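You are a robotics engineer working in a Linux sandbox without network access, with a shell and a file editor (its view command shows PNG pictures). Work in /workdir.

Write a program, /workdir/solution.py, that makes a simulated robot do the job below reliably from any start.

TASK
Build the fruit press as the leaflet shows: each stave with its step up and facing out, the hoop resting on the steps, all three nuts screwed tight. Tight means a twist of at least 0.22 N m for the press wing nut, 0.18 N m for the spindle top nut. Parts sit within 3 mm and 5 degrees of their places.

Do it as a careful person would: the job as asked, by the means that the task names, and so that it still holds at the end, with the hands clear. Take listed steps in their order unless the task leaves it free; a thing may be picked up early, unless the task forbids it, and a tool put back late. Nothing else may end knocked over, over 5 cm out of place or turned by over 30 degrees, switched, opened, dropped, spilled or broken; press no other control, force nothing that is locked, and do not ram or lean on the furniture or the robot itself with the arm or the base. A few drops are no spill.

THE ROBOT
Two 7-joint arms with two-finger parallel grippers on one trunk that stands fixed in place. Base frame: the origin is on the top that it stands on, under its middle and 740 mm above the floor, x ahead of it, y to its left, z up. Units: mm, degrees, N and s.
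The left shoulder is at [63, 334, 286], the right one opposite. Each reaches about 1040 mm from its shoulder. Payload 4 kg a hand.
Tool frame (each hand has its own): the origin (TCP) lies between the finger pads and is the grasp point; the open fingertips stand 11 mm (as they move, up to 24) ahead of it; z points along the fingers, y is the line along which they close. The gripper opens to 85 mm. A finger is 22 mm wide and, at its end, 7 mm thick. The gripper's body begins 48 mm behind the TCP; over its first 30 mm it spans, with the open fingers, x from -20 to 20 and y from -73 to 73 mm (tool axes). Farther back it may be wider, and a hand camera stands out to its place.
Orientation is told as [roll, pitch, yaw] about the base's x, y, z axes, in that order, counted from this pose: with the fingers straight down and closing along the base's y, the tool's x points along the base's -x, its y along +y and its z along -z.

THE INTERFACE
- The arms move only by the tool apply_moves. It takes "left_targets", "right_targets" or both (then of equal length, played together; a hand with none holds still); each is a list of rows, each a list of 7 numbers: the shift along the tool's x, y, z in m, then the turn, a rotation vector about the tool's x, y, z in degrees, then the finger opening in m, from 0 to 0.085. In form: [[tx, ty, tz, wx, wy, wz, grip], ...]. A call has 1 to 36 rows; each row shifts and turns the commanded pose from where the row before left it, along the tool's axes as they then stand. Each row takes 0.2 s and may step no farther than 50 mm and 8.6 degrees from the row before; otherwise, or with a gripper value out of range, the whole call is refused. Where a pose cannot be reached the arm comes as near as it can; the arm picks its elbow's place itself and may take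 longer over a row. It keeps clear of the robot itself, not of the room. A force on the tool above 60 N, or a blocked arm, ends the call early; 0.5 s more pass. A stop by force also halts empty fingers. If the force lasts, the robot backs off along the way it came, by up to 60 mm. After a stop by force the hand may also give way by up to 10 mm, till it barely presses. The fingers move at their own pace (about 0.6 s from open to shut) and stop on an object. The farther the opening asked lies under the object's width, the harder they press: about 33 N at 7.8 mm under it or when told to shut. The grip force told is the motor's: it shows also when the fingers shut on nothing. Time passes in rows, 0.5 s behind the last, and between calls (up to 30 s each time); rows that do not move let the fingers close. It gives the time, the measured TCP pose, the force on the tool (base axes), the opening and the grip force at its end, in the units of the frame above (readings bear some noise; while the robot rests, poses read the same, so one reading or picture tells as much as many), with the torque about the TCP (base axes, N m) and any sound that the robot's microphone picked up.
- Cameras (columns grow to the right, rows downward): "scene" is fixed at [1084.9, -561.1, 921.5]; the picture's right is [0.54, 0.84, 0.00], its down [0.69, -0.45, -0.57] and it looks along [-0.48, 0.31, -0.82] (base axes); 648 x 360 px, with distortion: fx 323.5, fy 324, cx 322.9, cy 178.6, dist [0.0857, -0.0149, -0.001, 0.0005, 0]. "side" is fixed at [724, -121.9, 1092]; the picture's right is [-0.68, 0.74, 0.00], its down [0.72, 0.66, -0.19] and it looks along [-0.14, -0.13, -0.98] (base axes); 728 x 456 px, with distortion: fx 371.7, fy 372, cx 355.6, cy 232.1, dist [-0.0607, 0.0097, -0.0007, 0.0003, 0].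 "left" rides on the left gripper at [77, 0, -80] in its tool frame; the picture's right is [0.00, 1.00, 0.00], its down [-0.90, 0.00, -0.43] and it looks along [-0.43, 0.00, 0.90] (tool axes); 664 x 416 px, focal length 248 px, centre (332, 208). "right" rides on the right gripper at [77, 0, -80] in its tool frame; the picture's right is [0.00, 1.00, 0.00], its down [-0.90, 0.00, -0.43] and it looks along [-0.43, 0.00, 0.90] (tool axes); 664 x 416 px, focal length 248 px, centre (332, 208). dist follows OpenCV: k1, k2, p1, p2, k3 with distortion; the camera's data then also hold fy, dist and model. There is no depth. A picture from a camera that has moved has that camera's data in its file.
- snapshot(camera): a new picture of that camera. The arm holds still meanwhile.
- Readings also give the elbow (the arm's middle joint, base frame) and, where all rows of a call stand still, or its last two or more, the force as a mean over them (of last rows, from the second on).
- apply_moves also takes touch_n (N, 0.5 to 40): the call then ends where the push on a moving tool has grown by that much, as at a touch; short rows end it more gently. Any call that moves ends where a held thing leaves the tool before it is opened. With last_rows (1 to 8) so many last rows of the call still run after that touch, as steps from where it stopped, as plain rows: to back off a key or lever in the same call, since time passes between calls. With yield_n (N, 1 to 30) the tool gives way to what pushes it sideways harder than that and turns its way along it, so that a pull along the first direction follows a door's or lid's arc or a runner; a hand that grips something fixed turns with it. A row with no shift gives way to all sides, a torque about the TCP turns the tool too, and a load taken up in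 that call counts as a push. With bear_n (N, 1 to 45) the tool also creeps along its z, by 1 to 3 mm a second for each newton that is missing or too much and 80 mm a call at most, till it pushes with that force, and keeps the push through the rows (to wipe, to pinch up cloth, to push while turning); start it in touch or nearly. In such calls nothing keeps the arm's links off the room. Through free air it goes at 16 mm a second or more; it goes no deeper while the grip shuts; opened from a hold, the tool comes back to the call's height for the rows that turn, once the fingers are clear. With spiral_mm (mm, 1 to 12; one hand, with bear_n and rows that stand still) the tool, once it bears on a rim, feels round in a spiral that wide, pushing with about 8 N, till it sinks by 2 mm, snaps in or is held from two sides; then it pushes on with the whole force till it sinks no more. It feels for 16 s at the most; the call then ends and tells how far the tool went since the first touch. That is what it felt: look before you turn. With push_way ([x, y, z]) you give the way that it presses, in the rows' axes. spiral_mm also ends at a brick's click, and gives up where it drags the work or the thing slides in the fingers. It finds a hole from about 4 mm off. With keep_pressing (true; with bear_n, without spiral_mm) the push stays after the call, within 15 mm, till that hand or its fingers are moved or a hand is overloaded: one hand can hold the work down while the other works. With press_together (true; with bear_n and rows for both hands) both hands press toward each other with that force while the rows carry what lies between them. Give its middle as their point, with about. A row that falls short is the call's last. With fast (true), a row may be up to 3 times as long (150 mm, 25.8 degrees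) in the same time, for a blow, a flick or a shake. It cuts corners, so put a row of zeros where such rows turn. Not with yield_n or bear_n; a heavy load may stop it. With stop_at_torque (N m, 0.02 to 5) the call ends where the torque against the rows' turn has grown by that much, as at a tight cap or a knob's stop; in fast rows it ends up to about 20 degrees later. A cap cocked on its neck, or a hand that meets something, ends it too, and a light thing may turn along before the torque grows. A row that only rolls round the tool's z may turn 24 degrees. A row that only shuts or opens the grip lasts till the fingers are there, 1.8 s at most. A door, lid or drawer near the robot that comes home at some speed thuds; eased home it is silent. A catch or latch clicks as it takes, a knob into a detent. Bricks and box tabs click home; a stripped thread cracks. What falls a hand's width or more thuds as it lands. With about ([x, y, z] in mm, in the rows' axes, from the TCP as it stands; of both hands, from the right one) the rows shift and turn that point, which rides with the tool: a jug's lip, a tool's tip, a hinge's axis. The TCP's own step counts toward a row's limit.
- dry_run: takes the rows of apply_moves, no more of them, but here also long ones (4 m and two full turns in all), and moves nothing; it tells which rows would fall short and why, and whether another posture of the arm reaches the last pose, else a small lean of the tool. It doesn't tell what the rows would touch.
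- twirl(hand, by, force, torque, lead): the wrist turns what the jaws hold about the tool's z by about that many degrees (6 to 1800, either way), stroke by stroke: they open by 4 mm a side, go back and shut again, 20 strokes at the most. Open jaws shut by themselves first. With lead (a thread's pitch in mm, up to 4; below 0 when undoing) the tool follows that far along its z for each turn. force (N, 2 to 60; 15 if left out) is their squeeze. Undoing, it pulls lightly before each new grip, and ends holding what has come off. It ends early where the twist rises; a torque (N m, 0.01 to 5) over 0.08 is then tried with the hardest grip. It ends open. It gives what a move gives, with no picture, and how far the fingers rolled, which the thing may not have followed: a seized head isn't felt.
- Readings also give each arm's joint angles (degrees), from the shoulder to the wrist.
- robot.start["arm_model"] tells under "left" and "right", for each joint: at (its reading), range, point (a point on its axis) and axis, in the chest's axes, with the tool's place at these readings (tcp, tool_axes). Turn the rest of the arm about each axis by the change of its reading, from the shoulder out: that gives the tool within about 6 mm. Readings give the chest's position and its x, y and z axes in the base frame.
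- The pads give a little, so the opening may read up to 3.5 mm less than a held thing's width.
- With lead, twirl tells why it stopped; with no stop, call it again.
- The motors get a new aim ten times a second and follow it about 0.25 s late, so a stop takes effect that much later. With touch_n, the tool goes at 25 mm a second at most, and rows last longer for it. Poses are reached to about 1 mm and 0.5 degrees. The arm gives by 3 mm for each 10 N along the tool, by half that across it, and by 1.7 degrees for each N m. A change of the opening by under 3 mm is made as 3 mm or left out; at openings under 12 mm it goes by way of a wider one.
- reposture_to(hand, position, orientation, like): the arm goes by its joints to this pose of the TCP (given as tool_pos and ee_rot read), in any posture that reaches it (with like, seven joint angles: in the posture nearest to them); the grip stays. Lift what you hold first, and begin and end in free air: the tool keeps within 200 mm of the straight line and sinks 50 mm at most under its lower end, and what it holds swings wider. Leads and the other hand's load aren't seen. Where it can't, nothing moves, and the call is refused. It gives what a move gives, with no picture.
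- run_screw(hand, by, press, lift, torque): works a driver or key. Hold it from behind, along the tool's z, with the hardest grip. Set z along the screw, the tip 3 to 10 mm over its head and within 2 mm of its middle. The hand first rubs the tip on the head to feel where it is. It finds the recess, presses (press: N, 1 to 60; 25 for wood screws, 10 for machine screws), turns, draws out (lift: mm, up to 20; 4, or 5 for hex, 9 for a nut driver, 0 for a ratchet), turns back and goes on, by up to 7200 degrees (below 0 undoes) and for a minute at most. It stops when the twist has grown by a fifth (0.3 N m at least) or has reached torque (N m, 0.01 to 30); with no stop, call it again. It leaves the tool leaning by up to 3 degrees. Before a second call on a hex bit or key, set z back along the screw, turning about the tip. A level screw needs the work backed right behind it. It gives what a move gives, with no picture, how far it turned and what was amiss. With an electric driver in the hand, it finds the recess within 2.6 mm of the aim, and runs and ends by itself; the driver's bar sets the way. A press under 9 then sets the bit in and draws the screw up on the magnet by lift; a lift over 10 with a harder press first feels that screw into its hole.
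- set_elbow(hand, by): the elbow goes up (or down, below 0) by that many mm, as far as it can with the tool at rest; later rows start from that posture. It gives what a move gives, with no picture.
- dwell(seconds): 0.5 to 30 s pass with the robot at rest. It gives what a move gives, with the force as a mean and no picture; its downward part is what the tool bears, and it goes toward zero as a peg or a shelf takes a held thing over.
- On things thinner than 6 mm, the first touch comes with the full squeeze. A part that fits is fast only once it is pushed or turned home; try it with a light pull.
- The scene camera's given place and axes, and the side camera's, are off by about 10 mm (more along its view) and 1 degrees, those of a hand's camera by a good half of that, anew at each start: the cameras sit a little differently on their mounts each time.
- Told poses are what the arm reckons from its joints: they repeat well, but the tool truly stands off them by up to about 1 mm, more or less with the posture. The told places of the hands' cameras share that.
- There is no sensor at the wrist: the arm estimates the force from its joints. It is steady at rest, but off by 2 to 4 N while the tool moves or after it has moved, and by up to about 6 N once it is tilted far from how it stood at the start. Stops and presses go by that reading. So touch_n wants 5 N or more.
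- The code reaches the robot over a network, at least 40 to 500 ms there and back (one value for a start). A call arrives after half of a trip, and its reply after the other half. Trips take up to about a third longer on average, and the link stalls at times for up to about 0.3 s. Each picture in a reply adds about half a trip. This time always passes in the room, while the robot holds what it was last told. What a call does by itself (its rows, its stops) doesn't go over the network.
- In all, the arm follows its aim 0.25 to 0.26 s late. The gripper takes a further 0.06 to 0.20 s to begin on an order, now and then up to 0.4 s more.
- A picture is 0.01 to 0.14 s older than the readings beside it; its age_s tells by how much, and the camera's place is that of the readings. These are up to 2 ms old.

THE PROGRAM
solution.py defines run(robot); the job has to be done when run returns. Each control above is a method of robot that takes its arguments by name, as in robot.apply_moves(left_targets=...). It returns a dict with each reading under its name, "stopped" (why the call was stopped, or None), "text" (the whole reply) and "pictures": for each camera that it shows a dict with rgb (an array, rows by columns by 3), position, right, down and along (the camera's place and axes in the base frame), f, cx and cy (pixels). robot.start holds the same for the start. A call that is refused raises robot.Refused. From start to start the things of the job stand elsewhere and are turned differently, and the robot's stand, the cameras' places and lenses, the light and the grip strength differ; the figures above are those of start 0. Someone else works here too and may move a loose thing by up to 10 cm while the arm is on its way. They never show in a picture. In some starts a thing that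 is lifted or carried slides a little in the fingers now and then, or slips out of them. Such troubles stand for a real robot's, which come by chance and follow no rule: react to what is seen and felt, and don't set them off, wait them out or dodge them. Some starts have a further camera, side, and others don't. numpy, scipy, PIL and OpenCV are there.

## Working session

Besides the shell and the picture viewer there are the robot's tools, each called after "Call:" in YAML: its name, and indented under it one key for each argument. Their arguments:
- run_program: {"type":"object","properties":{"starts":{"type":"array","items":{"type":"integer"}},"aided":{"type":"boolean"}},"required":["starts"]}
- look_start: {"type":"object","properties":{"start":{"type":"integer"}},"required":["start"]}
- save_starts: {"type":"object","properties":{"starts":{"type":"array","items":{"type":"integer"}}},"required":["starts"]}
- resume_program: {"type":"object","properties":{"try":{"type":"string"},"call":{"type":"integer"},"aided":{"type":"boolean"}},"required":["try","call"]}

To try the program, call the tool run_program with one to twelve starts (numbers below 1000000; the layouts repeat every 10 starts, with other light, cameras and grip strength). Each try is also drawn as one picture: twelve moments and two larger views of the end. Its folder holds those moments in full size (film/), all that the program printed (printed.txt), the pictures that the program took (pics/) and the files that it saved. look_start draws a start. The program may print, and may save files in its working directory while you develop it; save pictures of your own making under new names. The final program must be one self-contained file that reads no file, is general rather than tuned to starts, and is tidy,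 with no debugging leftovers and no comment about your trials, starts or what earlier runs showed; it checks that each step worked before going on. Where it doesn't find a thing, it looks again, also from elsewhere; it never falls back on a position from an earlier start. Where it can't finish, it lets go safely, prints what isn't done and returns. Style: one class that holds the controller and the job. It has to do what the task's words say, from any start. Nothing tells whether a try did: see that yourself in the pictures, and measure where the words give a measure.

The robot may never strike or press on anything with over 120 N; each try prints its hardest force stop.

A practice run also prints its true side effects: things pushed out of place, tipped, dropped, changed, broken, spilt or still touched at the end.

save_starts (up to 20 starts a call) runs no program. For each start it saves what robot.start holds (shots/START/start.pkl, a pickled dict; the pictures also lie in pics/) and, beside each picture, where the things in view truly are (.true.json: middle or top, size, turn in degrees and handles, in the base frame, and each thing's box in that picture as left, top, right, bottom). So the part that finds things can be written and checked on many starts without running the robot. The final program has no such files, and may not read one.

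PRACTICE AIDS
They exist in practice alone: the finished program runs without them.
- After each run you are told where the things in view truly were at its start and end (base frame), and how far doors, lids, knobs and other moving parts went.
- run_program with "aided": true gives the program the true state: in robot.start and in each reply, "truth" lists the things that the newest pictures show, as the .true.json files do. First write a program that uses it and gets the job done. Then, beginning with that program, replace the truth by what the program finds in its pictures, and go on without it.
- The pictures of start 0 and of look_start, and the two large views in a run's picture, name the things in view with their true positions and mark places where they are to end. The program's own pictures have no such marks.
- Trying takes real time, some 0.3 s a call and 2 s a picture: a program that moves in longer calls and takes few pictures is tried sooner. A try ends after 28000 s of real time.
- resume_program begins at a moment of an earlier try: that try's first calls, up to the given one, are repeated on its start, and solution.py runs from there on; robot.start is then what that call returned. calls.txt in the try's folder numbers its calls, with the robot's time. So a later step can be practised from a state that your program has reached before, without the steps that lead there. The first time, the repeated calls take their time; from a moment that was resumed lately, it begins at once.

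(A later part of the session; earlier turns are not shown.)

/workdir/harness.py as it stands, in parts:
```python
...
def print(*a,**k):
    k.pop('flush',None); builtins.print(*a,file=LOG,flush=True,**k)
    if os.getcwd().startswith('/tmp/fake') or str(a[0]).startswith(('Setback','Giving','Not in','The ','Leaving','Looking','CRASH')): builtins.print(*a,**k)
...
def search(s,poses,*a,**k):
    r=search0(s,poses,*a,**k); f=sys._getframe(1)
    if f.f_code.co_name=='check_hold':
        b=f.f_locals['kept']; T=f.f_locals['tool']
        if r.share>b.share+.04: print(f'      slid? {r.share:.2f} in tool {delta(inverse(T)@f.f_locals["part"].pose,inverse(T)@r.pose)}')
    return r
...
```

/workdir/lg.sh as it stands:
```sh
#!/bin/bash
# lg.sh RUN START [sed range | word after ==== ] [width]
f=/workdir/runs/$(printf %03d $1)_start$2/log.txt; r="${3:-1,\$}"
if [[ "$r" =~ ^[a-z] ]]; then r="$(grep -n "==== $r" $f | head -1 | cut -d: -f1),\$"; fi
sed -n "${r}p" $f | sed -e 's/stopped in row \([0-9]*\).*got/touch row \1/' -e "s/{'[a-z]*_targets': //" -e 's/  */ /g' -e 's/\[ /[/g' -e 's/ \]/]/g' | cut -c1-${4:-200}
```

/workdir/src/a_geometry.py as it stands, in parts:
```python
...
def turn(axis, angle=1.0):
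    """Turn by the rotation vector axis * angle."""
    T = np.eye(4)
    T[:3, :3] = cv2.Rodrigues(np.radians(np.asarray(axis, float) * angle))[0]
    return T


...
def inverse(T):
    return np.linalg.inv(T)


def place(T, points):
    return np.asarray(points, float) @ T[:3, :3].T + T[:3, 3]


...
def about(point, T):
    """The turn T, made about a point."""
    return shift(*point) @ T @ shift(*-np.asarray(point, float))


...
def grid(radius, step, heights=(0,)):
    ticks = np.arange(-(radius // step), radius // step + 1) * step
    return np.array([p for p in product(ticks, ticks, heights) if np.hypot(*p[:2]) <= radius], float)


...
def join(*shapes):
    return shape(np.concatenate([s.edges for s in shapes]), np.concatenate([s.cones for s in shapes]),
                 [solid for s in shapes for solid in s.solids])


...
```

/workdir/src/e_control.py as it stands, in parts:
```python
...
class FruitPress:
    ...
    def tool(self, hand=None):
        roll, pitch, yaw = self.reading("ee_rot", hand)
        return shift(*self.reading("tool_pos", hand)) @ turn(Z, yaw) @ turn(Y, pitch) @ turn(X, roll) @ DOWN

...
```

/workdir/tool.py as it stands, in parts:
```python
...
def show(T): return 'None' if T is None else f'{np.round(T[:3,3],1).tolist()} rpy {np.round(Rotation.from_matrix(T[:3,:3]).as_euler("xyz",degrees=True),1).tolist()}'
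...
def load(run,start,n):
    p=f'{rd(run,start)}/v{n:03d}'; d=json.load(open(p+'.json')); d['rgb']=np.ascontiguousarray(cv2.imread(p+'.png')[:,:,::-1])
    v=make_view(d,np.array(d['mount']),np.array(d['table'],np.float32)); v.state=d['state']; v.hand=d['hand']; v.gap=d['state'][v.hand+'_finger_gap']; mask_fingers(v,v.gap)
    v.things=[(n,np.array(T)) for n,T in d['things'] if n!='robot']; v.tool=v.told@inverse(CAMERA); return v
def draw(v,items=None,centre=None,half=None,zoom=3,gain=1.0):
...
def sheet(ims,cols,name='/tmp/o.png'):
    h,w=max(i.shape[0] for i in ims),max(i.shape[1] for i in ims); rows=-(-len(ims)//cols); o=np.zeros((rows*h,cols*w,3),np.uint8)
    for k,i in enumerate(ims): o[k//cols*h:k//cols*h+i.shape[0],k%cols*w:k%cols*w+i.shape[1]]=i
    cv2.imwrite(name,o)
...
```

View /workdir/runs/024_start76/film.png

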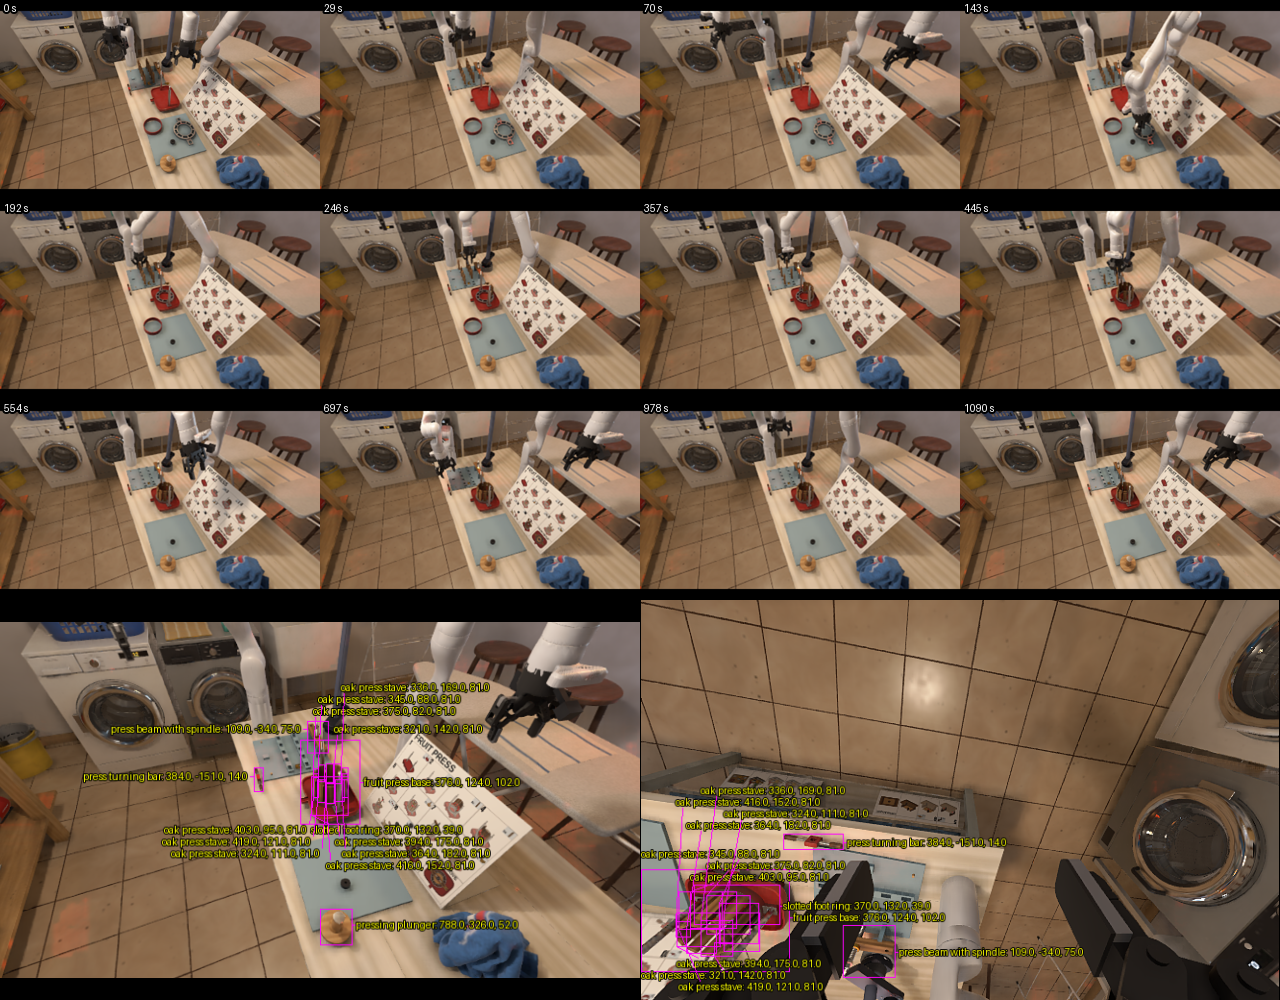

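```bash
cd /workdir && cat t56.py; for r in 021 022 023 024; do for f in runs/${r}_start*/log.txt; do grep -B0 -H "left the tool\|slipped out\|has shifted" $f | grep -v "Setback.*left the tool" | cut -c6-16,26-140 ; done; done; echo; for s in 22:56 23:66 24:76; do ./lg.sh ${s%:*} ${s#*:} hoop 200 | grep -A12 "PLAN hoop" | grep -v "snap v" | head -16; done
```

```text
import re,glob,collections
for run in (21,22,23):
  for d in sorted(glob.glob(f'runs/{run:03d}_start*')):
    cur=None; out=[]; k=0
    L=open(d+'/log.txt').read().split('\n')
    for i,l in enumerate(L):
        if l.startswith('PLAN'):
            cur=' '.join(l.split()[1:3]).replace(' right','').replace(' left',''); pl=l
        if 'advance.fetch' in l: k+=1
        m=re.search(r'slid\? ([\d.]+) in tool \[(.*?)\]',l)
        if m:
            v=eval(m.group(2)); 
            if max(map(abs,v))>3 and float(m.group(1))>.25 and (not out or out[-1][0]!=k): out.append((k,cur,'slid',round(max(map(abs,v)))))
        if 'held thing left' in l and l.startswith('      >>') and 'run_down' not in L[i-1]: out.append((k,cur,'LEFT',L[i-1].split()[3]))
        if l.startswith('Setback') and 'slipped' in l: out.append((k,cur,'SLIPPED'))
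    print(d[5:],k,out)
021_start40      >> ['heard: thud', 'stopped in row 21 (right hand): the held thing left the tool; the commanded pose is now t

021_start40      >> ['stopped in row 3 (right hand): the held thing left the tool; the commanded pose is now the measured one'

021_start40      >> ['stopped in row 4 (right hand): the held thing left the tool; the commanded pose is now the measured one'
021_start41      >> ['stopped in row 3 (right hand): the held thing left the tool; the commanded pose is now the measured one'

021_start41      >> ['heard: thud', 'stopped in row 28 (left hand): the held thing left the tool; the commanded pose is now th
021_start42      >> ['stopped in row 3 (left hand): the held thing left the tool; the commanded pose is now the measured one']

021_start42      >> ['stopped in row 17 (right hand): the held thing left the tool; the commanded pose is now the measured one

021_start42      >> ['stopped in row 6 (right hand): the held thing left the tool; the commanded pose is now the measured one'
021_start44      >> ['stopped in row 8 (right hand): the held thing left the tool; the commanded pose is now the measured one'
021_start45      >> ['stopped in row 1 (right hand): the held thing left the tool; the commanded pose is now the measured one'
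021_start48      >> ['stopped (right hand): the held thing left the tool; the commanded pose is now the measured one']
021_start49      >> ['stopped in row 14 (left hand): the held thing left the tool; the commanded pose is now the measured one'

021_start49Setback with the ring: it slipped out of the fingers.

021_start49      >> ['heard: thud', 'stopped in row 9 (left hand): the held thing left the tool; the commanded pose is now the
022_start50      >> ['stopped in row 8 (right hand): the held thing left the tool; the commanded pose is now the measured one'
022_start51      >> ['heard: thud', 'stopped in row 20 (right hand): the held thing left the tool; the commanded pose is now t

022_start51      >> ['stopped in row 2 (left hand): the held thing left the tool; the commanded pose is now the measured one']
022_start52      >> ['stopped in row 8 (right hand): the held thing left the tool; the commanded pose is now the measured one'

022_start52      >> ['stopped in row 8 (right hand): the held thing left the tool; the commanded pose is now the measured one'
022_start54      >> ['heard: thud', 'stopped in row 10 (right hand): the held thing left the tool; the commanded pose is now t

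022_start54      >> ['stopped in row 4 (right hand): the held thing left the tool; the commanded pose is now the measured one'
022_start55      >> ['stopped in row 2 (left hand): the held thing left the tool; the commanded pose is now the measured one']

022_start55      >> ['stopped in row 8 (right hand): the held thing left the tool; the commanded pose is now the measured one'

022_start55      >> ['stopped in row 8 (left hand): the held thing left the tool; the commanded pose is now the measured one']

022_start55      >> ['stopped in row 10 (left hand): the held thing left the tool; the commanded pose is now the measured one'
022_start56      >> ['stopped in row 2 (left hand): the held thing left the tool; the commanded pose is now the measured one']

022_start56Setback with the hoop: it slipped out of the fingers.

022_start56      >> ['stopped in row 10 (right hand): the held thing left the tool; the commanded pose is now the measured one

022_start56      >> ['stopped in row 4 (left hand): the held thing left the tool; the commanded pose is now the measured one']
022_start57Setback with the wing nut: it slipped out of the fingers.
022_start58      >> ['stopped (right hand): the held thing left the tool; the commanded pose is now the measured one']

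022_start58Setback with the stave: it slipped out of the fingers.

022_start58      >> ['stopped in row 14 (left hand): the held thing left the tool; the commanded pose is now the measured one'
022_start59      >> ['stopped in row 4 (left hand): the held thing left the tool; the commanded pose is now the measured one']

022_start59      >> ['stopped in row 8 (left hand): the held thing left the tool; the commanded pose is now the measured one']

022_start59      >> ['stopped in row 8 (left hand): the held thing left the tool; the commanded pose is now the measured one']

022_start59      >> ['stopped in row 5 (left hand): the held thing left the tool; the commanded pose is now the measured one']

022_start59      >> ['stopped in row 1 (left hand): the held thing left the tool; the commanded pose is now the measured one']
023_start63      >> ['stopped in row 5 (right hand): the held thing left the tool; the commanded pose is now the measured one'
023_start64Setback with the wing nut: it slipped out of the fingers.

023_start64      >> ['heard: thud', 'stopped in row 6 (right hand): the held thing left the tool; the commanded pose is now th

023_start64      >> ['stopped in row 2 (right hand): the held thing left the tool; the commanded pose is now the measured one'
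023_start65Setback with the stave: it slipped out of the fingers.

023_start65Setback with the stave: it slipped out of the fingers.

023_start65      >> ['stopped in row 2 (left hand): the held thing left the tool; the commanded pose is now the measured one']

023_start65      >> ['stopped in row 5 (left hand): the held thing left the tool; the commanded pose is now the measured one']

023_start65      >> ['stopped in row 7 (right hand): the held thing left the tool; the commanded pose is now the measured one'
023_start66      >> ['heard: thud, thud', 'stopped in row 10 (left hand): the held thing left the tool; the commanded pose is 

023_start66      >> ['stopped in row 1 (left hand): the held thing left the tool; the commanded pose is now the measured one']
023_start68      >> ['stopped in row 3 (right hand): the held thing left the tool; the commanded pose is now the measured one'

023_start68      >> ['stopped in row 8 (right hand): the held thing left the tool; the commanded pose is now the measured one'
023_start69      >> ['heard: thud', 'stopped in row 18 (left hand): the held thing left the tool; the commanded pose is now th

023_start69      >> ['stopped in row 8 (left hand): the held thing left the tool; the commanded pose is now the measured one']

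023_start69      >> ['stopped in row 8 (left hand): the held thing left the tool; the commanded pose is now the measured one']
024_start70      >> ['stopped in row 9 (right hand): the held thing left the tool; the commanded pose is now the measured one'
024_start72      >> ['heard: thud', 'stopped in row 13 (right hand): the held thing left the tool; the commanded pose is now t

024_start72      >> ['stopped in row 9 (right hand): the held thing left the tool; the commanded pose is now the measured one'

024_start72      >> ['stopped in row 10 (left hand): the held thing left the tool; the commanded pose is now the measured one'

024_start72      >> ['heard: thud', 'stopped in row 9 (right hand): the held thing left the tool; the commanded pose is now th

024_start72      >> ['heard: thud', 'stopped in row 32 (right hand): the held thing left the tool; the commanded pose is now t
024_start74Setback with the wing nut: it has shifted in the fingers.
024_start75      >> ['stopped in row 9 (right hand): the held thing left the tool; the commanded pose is now the measured one'

024_start75      >> ['stopped in row 8 (right hand): the held thing left the tool; the commanded pose is now the measured one'
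024_start76      >> ['heard: thud', 'stopped in row 9 (left hand): the held thing left the tool; the commanded pose is now the
024_start77      >> ['stopped in row 9 (right hand): the held thing left the tool; the commanded pose is now the measured one'
024_start79Setback with the ring: it slipped out of the fingers.

PLAN hoop left final True score 1.3 w4 grip [53.5, 0.0, 43.4] rpy [0.0, 0.0, -90.0] tilt 0->0 to [369.0, 130.9, 118.0] rpy [0.0, 0.0, 162.2] 4.8s
#263 t571.1 l travel.set_fingers 1 at [570.6 233.7 119.3] [37.8 15.8 -167.8] F [-0.4 -0.3 1.8] Tz -0.01 gap 18.5 0.2 J [-25 39 -21 112 -60 28 57]
#264 t574.8 l approach.travel 14 at [669.3 158.2 107.5] [0. 0. -90.] F [-0.2 -0.6 1.5] Tz -0.03 gap 18.5 0.0 J [35 60 50 59 -43 77 -83]
 approach hoop 0.43 n733 by [-0.7, -0.1, -0.0] [-0.3, 1.5, 0.0]
 refit hoop 0.42 n225 by [-0.6, 0.7, 0.0] [-2.1, 0.0, 0.0]
#266 t578.0 l fetch.grasp 4 10 at [669.7 160.4 51.7] [0.2 -2. -89.8] F [-0.5 0.1 -0.5] Tz -0.04 gap 18.5 0.1 J [34 63 48 63 -47 71 -79]
#267 t579.2 l squeeze.set_fingers 1 at [669.8 160.5 52.] [0.3 -2. -89.8] F [0.1 0.3 0.] Tz -0.08 gap 4.1 19.6 J [34 63 48 63 -47 71 -79]
#268 t580.3 l advance.fetch 2 at [669.5 161.6 82.6] [0.2 -2.1 -89.8] F [-1. 0.5 -2.7] Tz -0.07 gap 4.3 20.3 J [34 61 48 62 -45 74 -80]
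 check_hold hoop 0.12 n194 by [-0.0, 1.4, 0.2] [1.8, -0.0, -0.1]
 slid? 0.21 in tool [1.2, -0.3, 19.3] [0.2, 0.6, -0.1]
#270 t588.1 l fit_in.travel 33 at [319.1 147.4 257.7] [0. 0. 72.3] F [-0.7 0.7 -1.] Tz -0.02 gap 5.3 21.5 J [49 4 15 112 -1 64 74]
--
PLAN hoop right final True score 0.2 w4 grip [53.5, -3.7, 43.1] rpy [0.0, -10.0, 90.0] tilt 1->10 to [368.6, 132.2, 118.0] rpy [0.0, 0.0, 162.2] 4.2s
#287 t630.3 r travel.set_fingers 1 at [370.3 11.3 135.4] [-36.6 36.4 -72.5] F [1.8 1.5 -0.1] Tz 0.2 gap 17.5 0.1 J [8 60 -36 73 -10 83 87]
#288 t635.0 r approach.travel 19 at [233.4 82. 134.3] [1.1 0.3 -129.6] F [0.6 -0.4 0.7] Tz 0.06 gap 17.5 0.1 J [63 30 -6 101 6 49 -22]
 approach hoop 0.58 n719 by [-0.1, -0.2, -0.1] [-0.1, 0.0, -0.0]
PLAN hoop left final True score 1.3 w4 grip [53.5, 0.0, 43.4] rpy [0.0, 0.0, -90.0] tilt 0->0 to [368.7, 131.0, 118.0] rpy [0.0, 0.0, 161.7] 3.6s
#202 t416.6 l travel.set_fingers 1 at [578.7 209.6 138.1] [28.6 -2.9 -139.9] F [-1.4 1.3 0.3] Tz 0.25 gap 18.0 0.0 J [-2 32 -3 106 -44 33 -5]
#203 t418.8 l approach.travel 8 at [668.5 157.7 106.2] [-0.2 0.2 -89.8] F [-0.3 2.9 1.9] Tz 0.24 gap 18.0 0.1 J [31 58 38 58 -32 74 -88]
 approach hoop 0.67 n721 by [-0.1, 0.3, -0.4] [-0.1, -0.2, 0.0]
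 refit hoop 0.59 n261 by [-0.1, 0.3, -0.1] [0.2, -0.1, -0.0]
#205 t421.8 l fetch.grasp 4 10 at [668.3 158. 51.3] [-0.2 0. -90.] F [0.1 0. 1.5] Tz 0.37 gap 18.0 0.1 J [31 61 36 61 -34 67 -87]
#206 t423.2 l squeeze.set_fingers 1 at [668. 158.2 52.2] [0.3 0.2 -90.] F [0. 0. 1.1] Tz 0.24 gap 3.6 25.6 J [31 61 36 62 -34 66 -86]
#207 t424.1 l advance.fetch 2 at [667.9 158.3 81.7] [0.4 0.2 -90.] F [-0.9 1.3 -0.1] Tz 0.04 gap 4.0 26.0 J [31 58 37 61 -33 69 -87]
 check_hold hoop 0.29 n196 by [1.0, 0.2, -1.2] [0.0, -0.7, -0.1]
 slid? 0.34 in tool [-1.0, 0.1, 6.2] [-0.3, 0.0, 0.0]
 slid? 0.37 in tool [-0.9, 0.5, 5.4] [-0.9, 0.1, 0.1]
--
PLAN hoop left final False score 1.9 w28.0R grip [6.1, 17.2, 10.0] rpy [85.1, -2.2, 160.1] tilt 20->20 to [462.4, -17.7, 56.1] rpy [84.6, 0.0, 29.6] 7.9s
#689 t1682.4 l travel.set_fingers 1 at [151.3 643.9 149.9] [-37.6 36.9 -71.9] F [5.3 -4. 4.4] Tz 0.51 gap 33.2 0.8 J [-30 36 9 117 40 65 -112] 
 >> ['stopped in row 1 (left hand): the held thing left the tool; the commanded pose is now the measured one']
#690 t1686.5 l approach.travel 16 at [15. 657.4 128.1] [0.1 -20.2 -150.1] F [-1.5 1.2 -0.5] Tz 0.28 gap 37.6 0.6 J [-93 27 -13 114 26 56 32]
PLAN hoop left final True score 3.4 w4 grip [53.5, 0.0, 33.9] rpy [0.0, 0.0, -90.0] tilt 0->0 to [369.6, 130.5, 125.0] rpy [0.0, 0.0, -157.7] 4.5s
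#210 t497.8 l travel.set_fingers 1 at [570.6 230.2 121.2] [37.6 16. -168.] F [1.3 -0.3 0.4] Tz -0.11 gap 17.8 0.1 J [-21 38 -16 112 -64 31 60]
#211 t502.0 l approach.travel 16 at [669.4 157.8 95.9] [-0.2 0. -90.1] F [0.2 0.1 1.5] Tz -0.04 gap 17.8 0.0 J [34 60 47 59 -41 75 -84]
 approach hoop 0.71 n712 by [-0.1, 0.1, -0.8] [0.0, -0.0, 0.0]
 refit hoop 0.57 n260 by [-0.1, 0.4, -0.1] [0.3, -0.4, -0.0]
#213 t505.5 l fetch.grasp 3 10 at [668.6 157.1 41.6] [0.2 0.2 -90.2] F [-0.8 0.4 0.5] Tz 0.01 gap 17.8 0.0 J [35 64 46 62 -44 69 -82]
#214 t506.9 l squeeze.set_fingers 1 at [668.9 157.2 42.3] [0.2 0.2 -90.3] F [-0.7 0.7 0.8] Tz -0.03 gap 3.7 30.5 J [35 64 46 62 -44 69 -82]
#215 t508.1 l advance.fetch 2 at [669.1 157. 72.3] [0.4 0.3 -90.2] F [-0.2 -0.3 -3.4] Tz -0.23 gap 3.7 30.7 J [35 62 47 61 -42 72 -83]
 check_hold hoop 0.43 n186 by [0.2, -0.7, -0.8] [-0.1, -0.4, 0.3]
 slid? 0.51 in tool [-0.9, -0.3, 1.3] [-0.2, -0.5, 0.2]
 slid? 0.50 in tool [-1.1, -0.6, 1.8] [0.6, -1.0, -0.4]
```

```bash
cd /workdir && cat > t65.py <<'E'
import re,glob
for run in (21,22,23,24):
  for d in sorted(glob.glob(f'runs/{run:03d}_start*')):
    cur=None; out=[]; k=0
    L=open(d+'/log.txt').read().split('\n'); t0=None
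    for i,l in enumerate(L):
        if l.startswith('PLAN'):
            cur=' '.join(l.split()[1:3]).replace(' right','').replace(' left',''); pl=l
        if 'advance.fetch' in l: k+=1; z0=re.findall(r'at \[(.*?)\]',l)[0].split()
        if 'held thing left' in l and l.startswith('      >>') and 'run_down' not in L[i-1] and 'travel' in L[i-1]:
            w=L[i-1].split(); print(d[5:],k,cur,w[3],'rows',w[4],re.search(r'row \d+',l).group(0),'from',z0,'at',re.findall(r'at \[(.*?)\]',L[i-1])[0].split(),'thud' in l)
E
python t65.py; ./lg.sh 23 66 hoop 200 | grep -v "snap v"| grep -A22 "PLAN hoop" | sed -n 12,20p
```

```text
021_start40 16 wing nut set_down.travel rows 22 row 21 from ['460.1', '-340.1', '59.4'] at ['464.1', '35.2', '117.5'] True
021_start40 18 wing nut set_down.travel rows 22 row 4 from ['174.2', '-397.6', '63.3'] at ['177.2', '-379.2', '128.8'] False
021_start41 1 ring fit_in.travel rows 3 row 3 from ['850.6', '-204.4', '67.1'] at ['811.6', '-210.7', '147.8'] False
021_start41 21 wing nut set_down.travel rows 29 row 28 from ['350.7', '-384.4', '61.6'] at ['439.5', '31.8', '133.'] True
021_start42 16 wing nut set_down.travel rows 16 row 3 from ['141.6', '-266.4', '69.1'] at ['147.7', '-259.3', '113.9'] False
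#209 t427.3 l fit_in.travel 33 at [615.1 156.2 309.5] [0.1 0.1 -119.7] F [0.2 0.6 0.7] Tz 0.37 gap 0.0 23.1 J [31 41 35 50 -22 94 -65] 
 >> ['heard: thud, thud', 'stopped in row 10 (left hand): the held thing left the tool; the commanded pose is now the measured one']
Setback with the hoop: the hand was stopped on its way (stopped in row 10 (left hand): the held thing left the tool; the commanded pose is now the measured one).
#210 t428.3 l let_go.set_fingers 1 at [615.2 156.3 309.7] [0.1 0.1 -119.7] F [0.3 0.6 0.5] Tz 0.36 gap 18.0 0.0 J [31 41 35 50 -22 94 -65]
#211 t429.2 l let_go.rise 2 at [615.3 156. 339.3] [0.1 0.1 -119.7] F [0.8 2.3 2.3] Tz 0.14 gap 18.0 0.1 J [30 41 35 44 -22 99 -66]
#212 t431.2 l peek.travel 5 at [592.9 142.9 145.8] [-18.8 7.1 -126.4] F [-0.5 1.7 2.] Tz 0.15 gap 18.0 0.2 J [37 58 34 50 -15 93 -67]
#213 t432.6 l travel.set_fingers 1 at [592.3 143.2 145.6] [-18.9 7. -126.3] F [-1.1 1.2 1.8] Tz 0.22 gap 85.2 0.0 J [37 58 34 50 -15 93 -67]
#215 t434.8 l peek.travel 6 at [531.1 87.9 107.4] [-36.2 36.3 -162.] F [-2.2 3. 2.8] Tz -0.07 gap 85.2 0.2 J [71 64 45 72 7 72 -74]
 recognise hoop 0.07 n547 by [-0.6, -0.3, 0.6] [0.8, 1.8, 0.0]Traceback (most recent call last):
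  File "/workdir/t65.py", line 11, in <module>
    w=L[i-1].split(); print(d[5:],k,cur,w[3],'rows',w[4],re.search(r'row \d+',l).group(0),'from',z0,'at',re.findall(r'at \[(.*?)\]',L[i-1])[0].split(),'thud' in l)
                                                         ^^^^^^^^^^^^^^^^^^^^^^^^^^^^^
AttributeError: 'NoneType' object has no attribute 'group'
```

```bash
cd /workdir && sed -i "s/re.search(r'row \\\\d+',l).group(0)/re.findall(r'row \\\\d+',l)/" t65.py && python t65.py
```

```text
021_start40 16 wing nut set_down.travel rows 22 ['row 21'] from ['460.1', '-340.1', '59.4'] at ['464.1', '35.2', '117.5'] True
021_start40 18 wing nut set_down.travel rows 22 ['row 4'] from ['174.2', '-397.6', '63.3'] at ['177.2', '-379.2', '128.8'] False
021_start41 1 ring fit_in.travel rows 3 ['row 3'] from ['850.6', '-204.4', '67.1'] at ['811.6', '-210.7', '147.8'] False
021_start41 21 wing nut set_down.travel rows 29 ['row 28'] from ['350.7', '-384.4', '61.6'] at ['439.5', '31.8', '133.'] True
021_start42 16 wing nut set_down.travel rows 16 ['row 3'] from ['141.6', '-266.4', '69.1'] at ['147.7', '-259.3', '113.9'] False
021_start48 13 plunger travel.swing_to rows at [] from ['977.9', '-358.4', '124.5'] at ['964.2', '-332.9', '130.8'] False
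021_start49 12 stave fit_in.travel rows 13 ['row 9'] from ['258.9', '-105.7', '121.'] at ['360.8', '39.6', '269.3'] True
022_start51 13 plunger set_down.travel rows 20 ['row 20'] from ['923.', '-269.4', '127.7'] at ['476.2', '57.6', '136.7'] True
022_start54 11 stave fit_in.travel rows 36 ['row 10'] from ['316.1', '-188.5', '130.6'] at ['351.8', '-190.6', '278.2'] True
022_start55 24 top nut set_down.travel rows 13 ['row 8'] from ['225.', '-255.5', '65.4'] at ['314.2', '-69.6', '121.3'] False
022_start55 25 top nut set_down.travel rows 21 ['row 10'] from ['303.9', '-117.5', '80.2'] at ['340.1', '-47.1', '126.9'] False
022_start56 13 hoop fit_in.travel rows 10 ['row 10'] from ['233.6', '81.7', '109.3'] at ['319.1', '153.', '261.6'] False
022_start56 18 wing nut set_down.travel rows 17 ['row 4'] from ['288.3', '-8.2', '59.9'] at ['287.', '-14.', '119.9'] False
022_start58 1 ring travel.swing_to rows at [] from ['893.', '-203.7', '66.6'] at ['859.8', '-191.8', '127.9'] False
022_start58 21 wing nut set_down.travel rows 36 ['row 14'] from ['411.', '-186.7', '66.1'] at ['381.3', '-183.', '134.9'] False
022_start59 12 hoop fit_in.travel rows 33 ['row 4'] from ['669.3', '182.5', '83.2'] at ['669.', '182.1', '223.9'] False
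022_start59 24 top nut set_down.travel rows 9 ['row 5'] from ['149.1', '-216.', '68.7'] at ['292.8', '-135.', '66.7'] False
023_start64 22 wing nut fit_in.travel rows 15 ['row 6'] from ['444.5', '50.9', '59.3'] at ['445.2', '50.2', '235.4'] True
023_start66 12 hoop fit_in.travel rows 33 ['row 10'] from ['667.9', '158.3', '81.7'] at ['615.1', '156.2', '309.5'] True
023_start66 12 hoop travel.set_fingers rows 1 ['row 1'] from ['667.9', '158.3', '81.7'] at ['151.3', '643.9', '149.9'] False
023_start68 14 hoop fit_in.travel rows 15 ['row 3'] from ['726.7', '-289.1', '84.7'] at ['726.6', '-288.6', '176.8'] False
023_start69 12 hoop fit_in.travel rows 33 ['row 18'] from ['670.3', '185.', '82.9'] at ['509.9', '166.7', '302.'] True
024_start72 4 stave fit_in.travel rows 23 ['row 13'] from ['364.7', '-237.2', '128.7'] at ['436.3', '-204.5', '321.4'] True
024_start72 22 wing nut set_down.travel rows 32 ['row 10'] from ['460.5', '47.2', '55.3'] at ['408.9', '-10.8', '119.7'] False
024_start72 27 bar fit_in.travel rows 36 ['row 9'] from ['465.7', '49.5', '56.5'] at ['467.5', '49.3', '373.5'] True
024_start72 30 top nut set_down.travel rows 34 ['row 32'] from ['440.', '58.7', '57.2'] at ['460.2', '54.1', '151.3'] True
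024_start76 12 hoop fit_in.travel rows 28 ['row 9'] from ['669.1', '157.', '72.3'] at ['626.', '150.2', '291.8'] True
```

```bash
cd /workdir && ./lg.sh 24 78 ring 190 | grep -v "snap v\|match " | head -48; echo; ./lg.sh 24 78 wing 190 | grep -v "snap v\|match " | grep -B9 "no clear way" | head -70
```

```text
==== ring: call 29, t68.2, real 306 s, cpu 58 s, 226 MB
#30 t102.4 r peek.travel 11 at [799.7 -147.8 168.2] [-23.1 18.4 112.4] F [0. 0.6 0.2] Tz -0.15 gap 85.0 0.1 J [19 53 -4 56 25 49 -97]
#32 t106.7 r peek.travel 13 at [787.3 -97.6 147.7] [37.6 15.8 -138.] F [0.3 1.6 -2.3] Tz -0.27 gap 85.0 0.0 J [27 58 -10 56 54 56 -22]
 recognise ring 0.79 n1247 by [0.3, 0.3, -0.5] [-0.3, -0.0, -0.1]
EXAMINED ring True [874.4, -155.4, 8.0] rpy [-0.0, -0.0, 169.8]
PLAN ring right final True score -3.0 w24.5 grip [-27.2, 44.7, 29.3] rpy [0.0, -34.0, -135.0] tilt 34->34 to [549.6, -169.3, 30.0] rpy [0.0, 0.0, 180.0] 10.7s
#34 t115.6 r travel.set_fingers 1 at [786.7 -97.2 146.7] [37.6 15.8 -138.1] F [1.4 1. -2.] Tz -0.25 gap 41.0 0.1 J [27 58 -10 56 54 56 -22]
#35 t121.5 r approach.travel 25 at [892.7 -203.6 91.1] [0.3 -33.9 34.5] F [0.9 1.4 -1.] Tz -0.22 gap 41.0 0.0 J [-1 69 -12 38 -11 45 -140]
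 approach ring 0.68 n1855 by [-0.3, 0.0, -0.7] [0.1, 0.1, 0.1]
 refit ring 0.66 n651 by [-0.6, -0.3, -0.4] [-0.1, 0.2, 0.1]
#37 t125.2 r fetch.grasp 4 10 at [893.2 -204.7 37.9] [-0.4 -34. 35.] F [1.2 1. -0.2] Tz -0.17 gap 41.0 0.0 J [-1 73 -12 40 -12 40 -137]
#38 t127.0 r squeeze.set_fingers 1 at [893.3 -204.9 38.7] [0. -34. 35.] F [1.3 1.8 0.5] Tz -0.27 gap 20.7 34.8 J [-1 73 -12 40 -12 40 -137]
#39 t129.0 r advance.fetch 2 at [893.5 -205.2 68.5] [-0.5 -33.7 35.4] F [0.1 1.6 -3.7] Tz -0.22 gap 20.7 35.1 J [-2 71 -13 39 -9 43 -139]
 check_hold ring 0.18 n478 by [0.5, 0.0, -0.1] [-0.4, -0.2, -0.2]
 slid? 0.31 in tool [3.6, 0.7, -1.1] [-0.6, 0.0, -1.1]
 slid? 0.32 in tool [4.0, 0.7, -1.5] [-0.9, 0.1, -1.6]
 slid? 0.70 in tool [4.7, 0.3, -2.6] [-4.1, 0.2, -7.0]
#41 t134.7 r travel.swing_to at [575.2 -214.7 420.4] [0.8 -34.4 36.5] F [1.4 0.8 -1.6] Tz -0.03 gap 20.3 34.5 J [11 9 12 86 -26 60 -134]
#42 t137.6 r travel.swing_to at [575.1 -215. 260.6] [0.7 -34.6 36.5] F [0.4 2.2 -2.6] Tz -0.24 gap 20.3 34.8 J [7 16 8 108 -42 35 -113]
#43 t140.0 r travel.swing_to at [575.3 -214.8 260.1] [0.7 -34.6 36.5] F [0.3 2.4 -2.3] Tz -0.23 gap 20.3 34.5 J [7 16 8 108 -42 35 -113]
#44 t141.6 r travel.swing_to at [575.3 -214.7 260.2] [0.7 -34.6 36.5] F [0.2 2.5 -2.3] Tz -0.24 gap 20.3 34.5 J [7 16 8 108 -42 35 -113]
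#45 t143.2 r travel.swing_to at [575.3 -214.7 260.2] [0.7 -34.6 36.5] F [0.3 2.6 -2.2] Tz -0.25 gap 20.3 34.5 J [7 16 8 108 -42 35 -113]
#46 t144.8 r travel.swing_to at [575.3 -214.7 260.2] [0.7 -34.6 36.5] F [0.4 2.5 -2.4] Tz -0.24 gap 20.3 34.9 J [7 16 8 108 -42 35 -113]
Setback with the ring: found no clear way for the hand.
#47 t146.5 r recover.rise 2 at [574.9 -214.6 290.9] [0.7 -34.6 36.6] F [0.4 1.8 -6.] Tz -0.3 gap 20.3 35.0 J [9 14 10 105 -38 39 -118]
#48 t151.2 r set_down.travel 15 at [889.6 -205.3 63.9] [0.5 -34.1 26.8] F [1.8 0.8 -1.5] Tz -0.13 gap 20.3 34.6 J [8 68 13 46 -39 40 -135]
 check_hold ring 0.63 n498 by [0.4, 0.0, 0.1] [-0.2, 0.0, 0.0]
 refit rack 0.00 n0 by [0.0, 0.0, 0.0] [0.0, 0.0, -0.0]
#50 t154.3 r recover.set_down 2 6 at [891. -204.3 38.7] [1. -34.5 26.5] F [1.4 0.2 -0.7] Tz -0.13 gap 20.3 34.6 J [7 70 11 46 -40 37 -133]
#51 t156.4 r let_go.set_fingers 1 at [891.5 -205. 39.1] [0.8 -34. 26.2] F [0.7 1.5 -3.5] Tz -0.33 gap 41.3 0.2 J [8 70 12 46 -40 38 -134]
#52 t157.6 r let_go.rise 2 at [890.8 -205.3 78.7] [0.8 -34. 26.2] F [0.6 1.4 -2.7] Tz -0.23 gap 41.3 0.0 J [8 67 14 45 -38 41 -136]
#53 t162.1 r peek.travel 17 at [814.5 -144.4 172.8] [-7.8 23.4 147.8] F [1.1 2.2 -1.2] Tz -0.25 gap 41.0 0.1 J [22 58 12 43 3 59 -50]
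#54 t163.5 r travel.set_fingers 1 at [814.6 -144.3 173.6] [-8. 23.4 147.6] F [0.9 1.8 -2.] Tz -0.16 gap 85.0 0.0 J [22 58 12 43 3 59 -50]
#56 t166.3 r peek.travel 6 at [783.8 -74.6 131.6] [37. 36.2 -167.4] F [0.9 3.1 -1.9] Tz -0.37 gap 85.0 0.1 J [46 68 28 47 26 58 -50]
 recognise ring 0.80 n1282 by [1.3, -0.4, 0.3] [-0.2, -0.0, 0.0]
EXAMINED ring True [874.8, -156.0, 8.0] rpy [0.0, -0.0, 170.1]
PLAN ring right final True score -3.1 w24.5 grip [-27.2, 44.7, 29.3] rpy [-0.0, 34.0, 45.0] tilt 34->34 to [549.6, -169.3, 30.0] rpy [0.0, 0.0, 180.0] 6.9s
#58 t174.0 r travel.set_fingers 1 at [783.8 -74.8 131.6] [36.9 36.2 -167.5] F [1. 3.3 -1.9] Tz -0.39 gap 40.6 0.0 J [46 68 28 47 26 58 -50]
#59 t176.4 r approach.travel 7 at [892.7 -203.7 92.6] [-0.5 34.2 -145.2] F [1.5 2. -0.3] Tz -0.23 gap 40.6 0.0 J [-8 73 -41 38 25 46 27]
 approach ring 0.75 n1786 by [-0.2, 0.2, 0.3] [-0.2, 0.2, 0.0]
 refit ring 0.78 n474 by [-0.2, 0.3, -0.0] [-0.1, 0.3, 0.0]
#61 t180.1 r fetch.grasp 4 10 at [894.8 -205.4 36.3] [0.3 33.8 -144.9] F [1. 1.5 0.3] Tz -0.03 gap 40.6 0.0 J [-8 77 -39 38 25 42 27]
#62 t182.0 r squeeze.set_fingers 1 at [894.7 -205.5 36.8] [0.3 33.8 -145.] F [2.3 1.5 -0.8] Tz -0.11 gap 21.4 36.6 J [-8 77 -39 38 25 42 27]
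#63 t183.2 r advance.fetch 2 at [894.8 -205. 67.7] [0.4 33.6 -145.] F [1.3 1.9 -5.5] Tz -0.3 gap 21.4 36.4 J [-8 75 -39 37 25 44 27]
 check_hold ring 0.10 n471 by [-0.3, -0.1, 0.2] [0.0, 0.0, 0.2]
 slid? 0.39 in tool [-2.8, -0.3, -1.6] [0.6, -0.1, -0.6]
 slid? 0.41 in tool [-2.7, -0.3, -1.9] [0.6, -1.1, -0.9]
 slid? 0.67 in tool [-2.9, -0.2, -1.6] [4.0, -0.2, -5.2]

#344 t815.0 r advance.fetch 2 at [440.4 -354.4 57.1] [-0.2 0. -15.5] F [0. 1.9 -2.1] Tz -0.15 gap 42.1 34.0 J [22 36 36 119 -36 36 -156]
 check_hold wing nut 0.67 n137 by [-0.1, -0.1, -0.4] [-0.2, 0.1, 0.1]
#346 t817.6 r travel.withdraw 3 at [440.1 -355.1 150.6] [-0.2 0. -15.5] F [-0.6 2. -2.] Tz -0.21 gap 42.1 34.6 J [32 27 49 114 -26 51 -165]
#347 t826.2 r travel.withdraw 36 at [440.7 -354.8 229.1] [-0.2 0.1 -93.9] F [-0.6 1.8 -2.4] Tz -0.12 gap 42.1 34.4 J [-13 16 -11 104 3 61 86]
#348 t829.0 r travel.withdraw 10 at [440.2 -354.4 250.9] [-0.1 -0.1 -15.7] F [0.7 2.4 -1.] Tz -0.01 gap 42.1 34.0 J [-24 15 -26 101 7 65 161]
#349 t830.9 r travel.withdraw 3 at [440.8 -354.6 340.5] [0. -0.1 -15.3] F [0.3 2.7 -1.1] Tz -0.16 gap 42.1 34.1 J [-25 11 -26 89 5 81 163]
#350 t832.7 r travel.withdraw 2 at [441.2 -354.6 419.7] [-0.1 -0.1 -15.3] F [-0.4 2.6 -0.9] Tz -0.12 gap 42.1 34.6 J [-24 11 -26 75 5 95 164]
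#351 t842.4 r withdraw.swing_to at [387.3 -564.4 399.8] [-0.1 0.1 145.1] F [0.3 3.1 -1.4] Tz 0.01 gap 42.1 34.7 J [-33 12 4 76 -1 92 2]
#352 t844.1 r withdraw.swing_to at [387.4 -564.3 399.7] [-0.1 0.1 145.2] F [0.3 3.1 -1.5] Tz 0.01 gap 42.1 34.2 J [-33 12 4 76 -1 92 2]
Setback with the wing nut: found no clear way for the hand.
--
EXAMINED wing nut True [398.9, -141.0, 17.1] rpy [-100.4, -40.6, -150.7]
PLAN wing nut right final False score 0.6 w22.0R grip [9.8, -16.9, 1.2] rpy [118.3, -44.9, 3.5] tilt 20->20 to [386.3, 60.1, 18.1] rpy [-100.4, -40.6, -150.7] 15.4s
#456 t1211.7 r travel.set_fingers 1 at [369.5 -179.6 78.4] [-28.7 -2.7 170.1] F [0.2 2.8 -1.3] Tz 0.05 gap 30.4 0.0 J [-15 32 -20 134 -56 22 41]
#457 t1213.8 r travel.withdraw 2 at [369.3 -179.1 150.1] [-28.6 -2.6 170.1] F [0. 4.3 -1.5] Tz -0.03 gap 30.4 0.2 J [-10 18 -12 130 -44 37 24]
#458 t1219.5 r travel.swing_to at [403.4 -143.2 340.1] [-5.6 -19.3 -104.3] F [-1.8 3.1 -1.2] Tz 0.1 gap 30.4 0.1 J [33 24 -3 73 9 102 39]
#459 t1221.8 r travel.swing_to at [404.5 -142.8 259.4] [-5.7 -19.3 -104.3] F [0.3 4.6 0.2] Tz 0.15 gap 30.4 0.1 J [34 27 -2 83 9 88 38]
#460 t1223.4 r travel.swing_to at [404.4 -142.8 259.9] [-5.6 -19.3 -104.3] F [0.1 4.4 0.2] Tz 0.15 gap 30.4 0.1 J [34 27 -2 83 9 88 38]
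#461 t1225.0 r travel.swing_to at [404.4 -142.8 259.9] [-5.6 -19.3 -104.3] F [0.3 4.1 0.3] Tz 0.14 gap 30.4 0.0 J [34 27 -2 83 9 88 38]
#462 t1226.6 r travel.swing_to at [404.4 -142.8 259.9] [-5.6 -19.3 -104.3] F [0.3 4.5 0.2] Tz 0.15 gap 30.4 0.1 J [34 27 -2 83 9 88 38]
Setback with the wing nut: found no clear way for the hand.
--
#604 t1647.0 r change_to.travel 9 at [388.3 -565.6 400.2] [0.2 0. 144.8] F [0.1 2.2 -2.2] Tz -0.16 gap 84.6 0.1 J [-54 14 -25 75 6 93 -5]
#605 t1649.2 r change_to.swing_to at [387.8 -564.8 399.3] [0.1 0. 145.] F [-0.2 2.2 -3.8] Tz -0.21 gap 84.6 0.1 J [-36 12 -1 76 0 92 1]
#606 t1650.6 l travel.set_fingers 1 at [387.6 564.1 399.4] [0.1 0. -145.] F [-0.7 0.2 1.6] Tz 0.14 gap 42.1 0.0 J [-35 12 1 76 0 92 1]
#607 t1652.2 l travel.withdraw 1 at [387.6 564.1 399.4] [0.1 0. -145.] F [-0.5 0.1 1.7] Tz 0.15 gap 42.1 0.1 J [-35 12 1 76 0 92 1]
#608 t1653.7 l travel.withdraw 1 at [387.6 564.1 399.4] [0.1 0. -145.] F [-0.5 0.1 1.6] Tz 0.15 gap 42.1 0.0 J [-35 12 1 76 0 92 1]
#609 t1655.3 l travel.withdraw 1 at [387.6 564.1 399.4] [0.1 0. -145.] F [-0.5 0. 1.7] Tz 0.15 gap 42.1 0.0 J [-35 12 1 76 0 92 1]
#610 t1656.9 l travel.withdraw 1 at [387.9 564.6 419.7] [0.1 0. -145.] F [0.1 0.9 0.4] Tz 0.09 gap 42.1 0.1 J [-35 12 2 72 0 96 1]
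#611 t1658.8 l withdraw.swing_to at [388.1 564.7 400.4] [0.1 0. -145.] F [0. 1.4 3.1] Tz 0.26 gap 42.1 0.0 J [-35 12 2 76 0 92 1]
#612 t1660.4 l withdraw.swing_to at [388.1 564.7 400.1] [0.1 0. -145.] F [-0.3 0.9 3.4] Tz 0.25 gap 42.1 0.2 J [-35 12 2 76 0 92 1]
Setback with the bar: found no clear way for the hand.
```

```bash
cd /workdir && export OMP_NUM_THREADS=1 && cat > t64.py <<'E'
from tool import *
ims=[]
for n in (35,36):
    v=load(24,79,n); T=[T for nm,T in v.things if nm=='ring'][0]; B=[T for nm,T in v.things if nm=='base'][0]
    if n==36:
        T=search(TH['ring'].shape,[about(v.tool[:3,3],turn(v.tool[:3,1],a))@T for a in range(-15,16,3)],grid(3,1.5,(-6,-4,-2,0,2,4,6)),[v],2,(2,2,2,3,3,3)).pose
        print(show(inverse(B)@T)); print([place(inverse(B)@T,np.array([x,0,0.])) for x in (82,-82)])
    else: print(show(inverse(B)@T))
    ims.append(draw(v,[(TH['ring'].shape,T),(TH['base'].shape,B)],centre=(470,230),half=(194,150),zoom=3,gain=1.0))
sheet(ims,1)
E
python t64.py; for f in runs/02[1-4]_start*/log.txt; do echo "$(echo $f | cut -c6-16) $(grep -m1 'PLAN ring' $f | sed 's/.*grip \(.*\) tilt.*/\1/') $(grep -m1 advance.fetch $f | sed 's/.*gap \([0-9.]* [0-9.]*\).*/\1/')"; done | sort -k7,8 -k2 | awk '{print $1,$7,$8,$9,$10}'
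```

```text
[0.6, 0.2, 211.3] rpy [-0.1, 0.1, 179.8]
[-0.6, -1.1, 156.6] rpy [5.1, -8.3, -179.4]
[array([-81.8,  -2. , 168.5]), array([ 80.5,  -0.2, 144.8])]
021_start46    
024_start76 -10.0, -135.0] 22.9 28.6
024_start79 -10.0, -135.0] 22.9 29.6
023_start69 -10.0, -135.0] 23.2 27.6
023_start66 -10.0, -36.0] 20.4 28.4
022_start56 -10.0, -45.0] 23.5 20.9
022_start59 -10.0, -54.0] 25.1 29.0
024_start72 -18.0, -153.0] 23.9 27.8
023_start64 -18.0, -153.0] 24.0 38.6
021_start42 -18.0, -153.0] 24.3 25.8
021_start41 -18.0, -153.0] 24.3 37.1
023_start61 -18.0, -153.0] 24.4 22.9
022_start52 -18.0, -153.0] 24.4 23.2
022_start54 -18.0, -153.0] 24.4 25.7
023_start62 -18.0, -153.0] 24.4 27.9
024_start71 -18.0, -153.0] 24.4 33.8
022_start51 -18.0, -153.0] 24.4 34.8
021_start44 -18.0, -153.0] 24.8 32.6
024_start74 -18.0, -153.0] 24.8 39.6
021_start47 -26.0, -135.0] 20.7 29.9
024_start77 -26.0, -135.0] 21.3 22.1
023_start67 -26.0, -135.0] 21.9 34.0
022_start57 -26.0, -135.0] 22.0 35.3
021_start49 -34.0, -126.0] 21.6 21.3
024_start78 -34.0, -135.0] 20.7 35.1
023_start68 -34.0, -135.0] 20.8 19.9
021_start48 -34.0, -135.0] 22.0 34.8
022_start58 -34.0, -135.0] 22.0 39.7
023_start63 10.0, -18.0] 25.1 24.9
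024_start70 10.0, -18.0] 25.1 26.1
022_start55 10.0, -18.0] 25.1 28.9
021_start45 10.0, -18.0] 25.2 25.5
024_start75 10.0, -18.0] 25.2 26.0
023_start65 10.0, -18.0] 25.2 29.6
021_start43 10.0, -18.0] 25.2 30.7
021_start40 10.0, -18.0] 25.2 34.1
024_start73 10.0, -18.0] 25.2 43.5
023_start60 10.0, -18.0] 25.3 30.6
022_start53 10.0, -18.0] 25.3 32.8
022_start50 10.0, -18.0] 25.3 37.8
```

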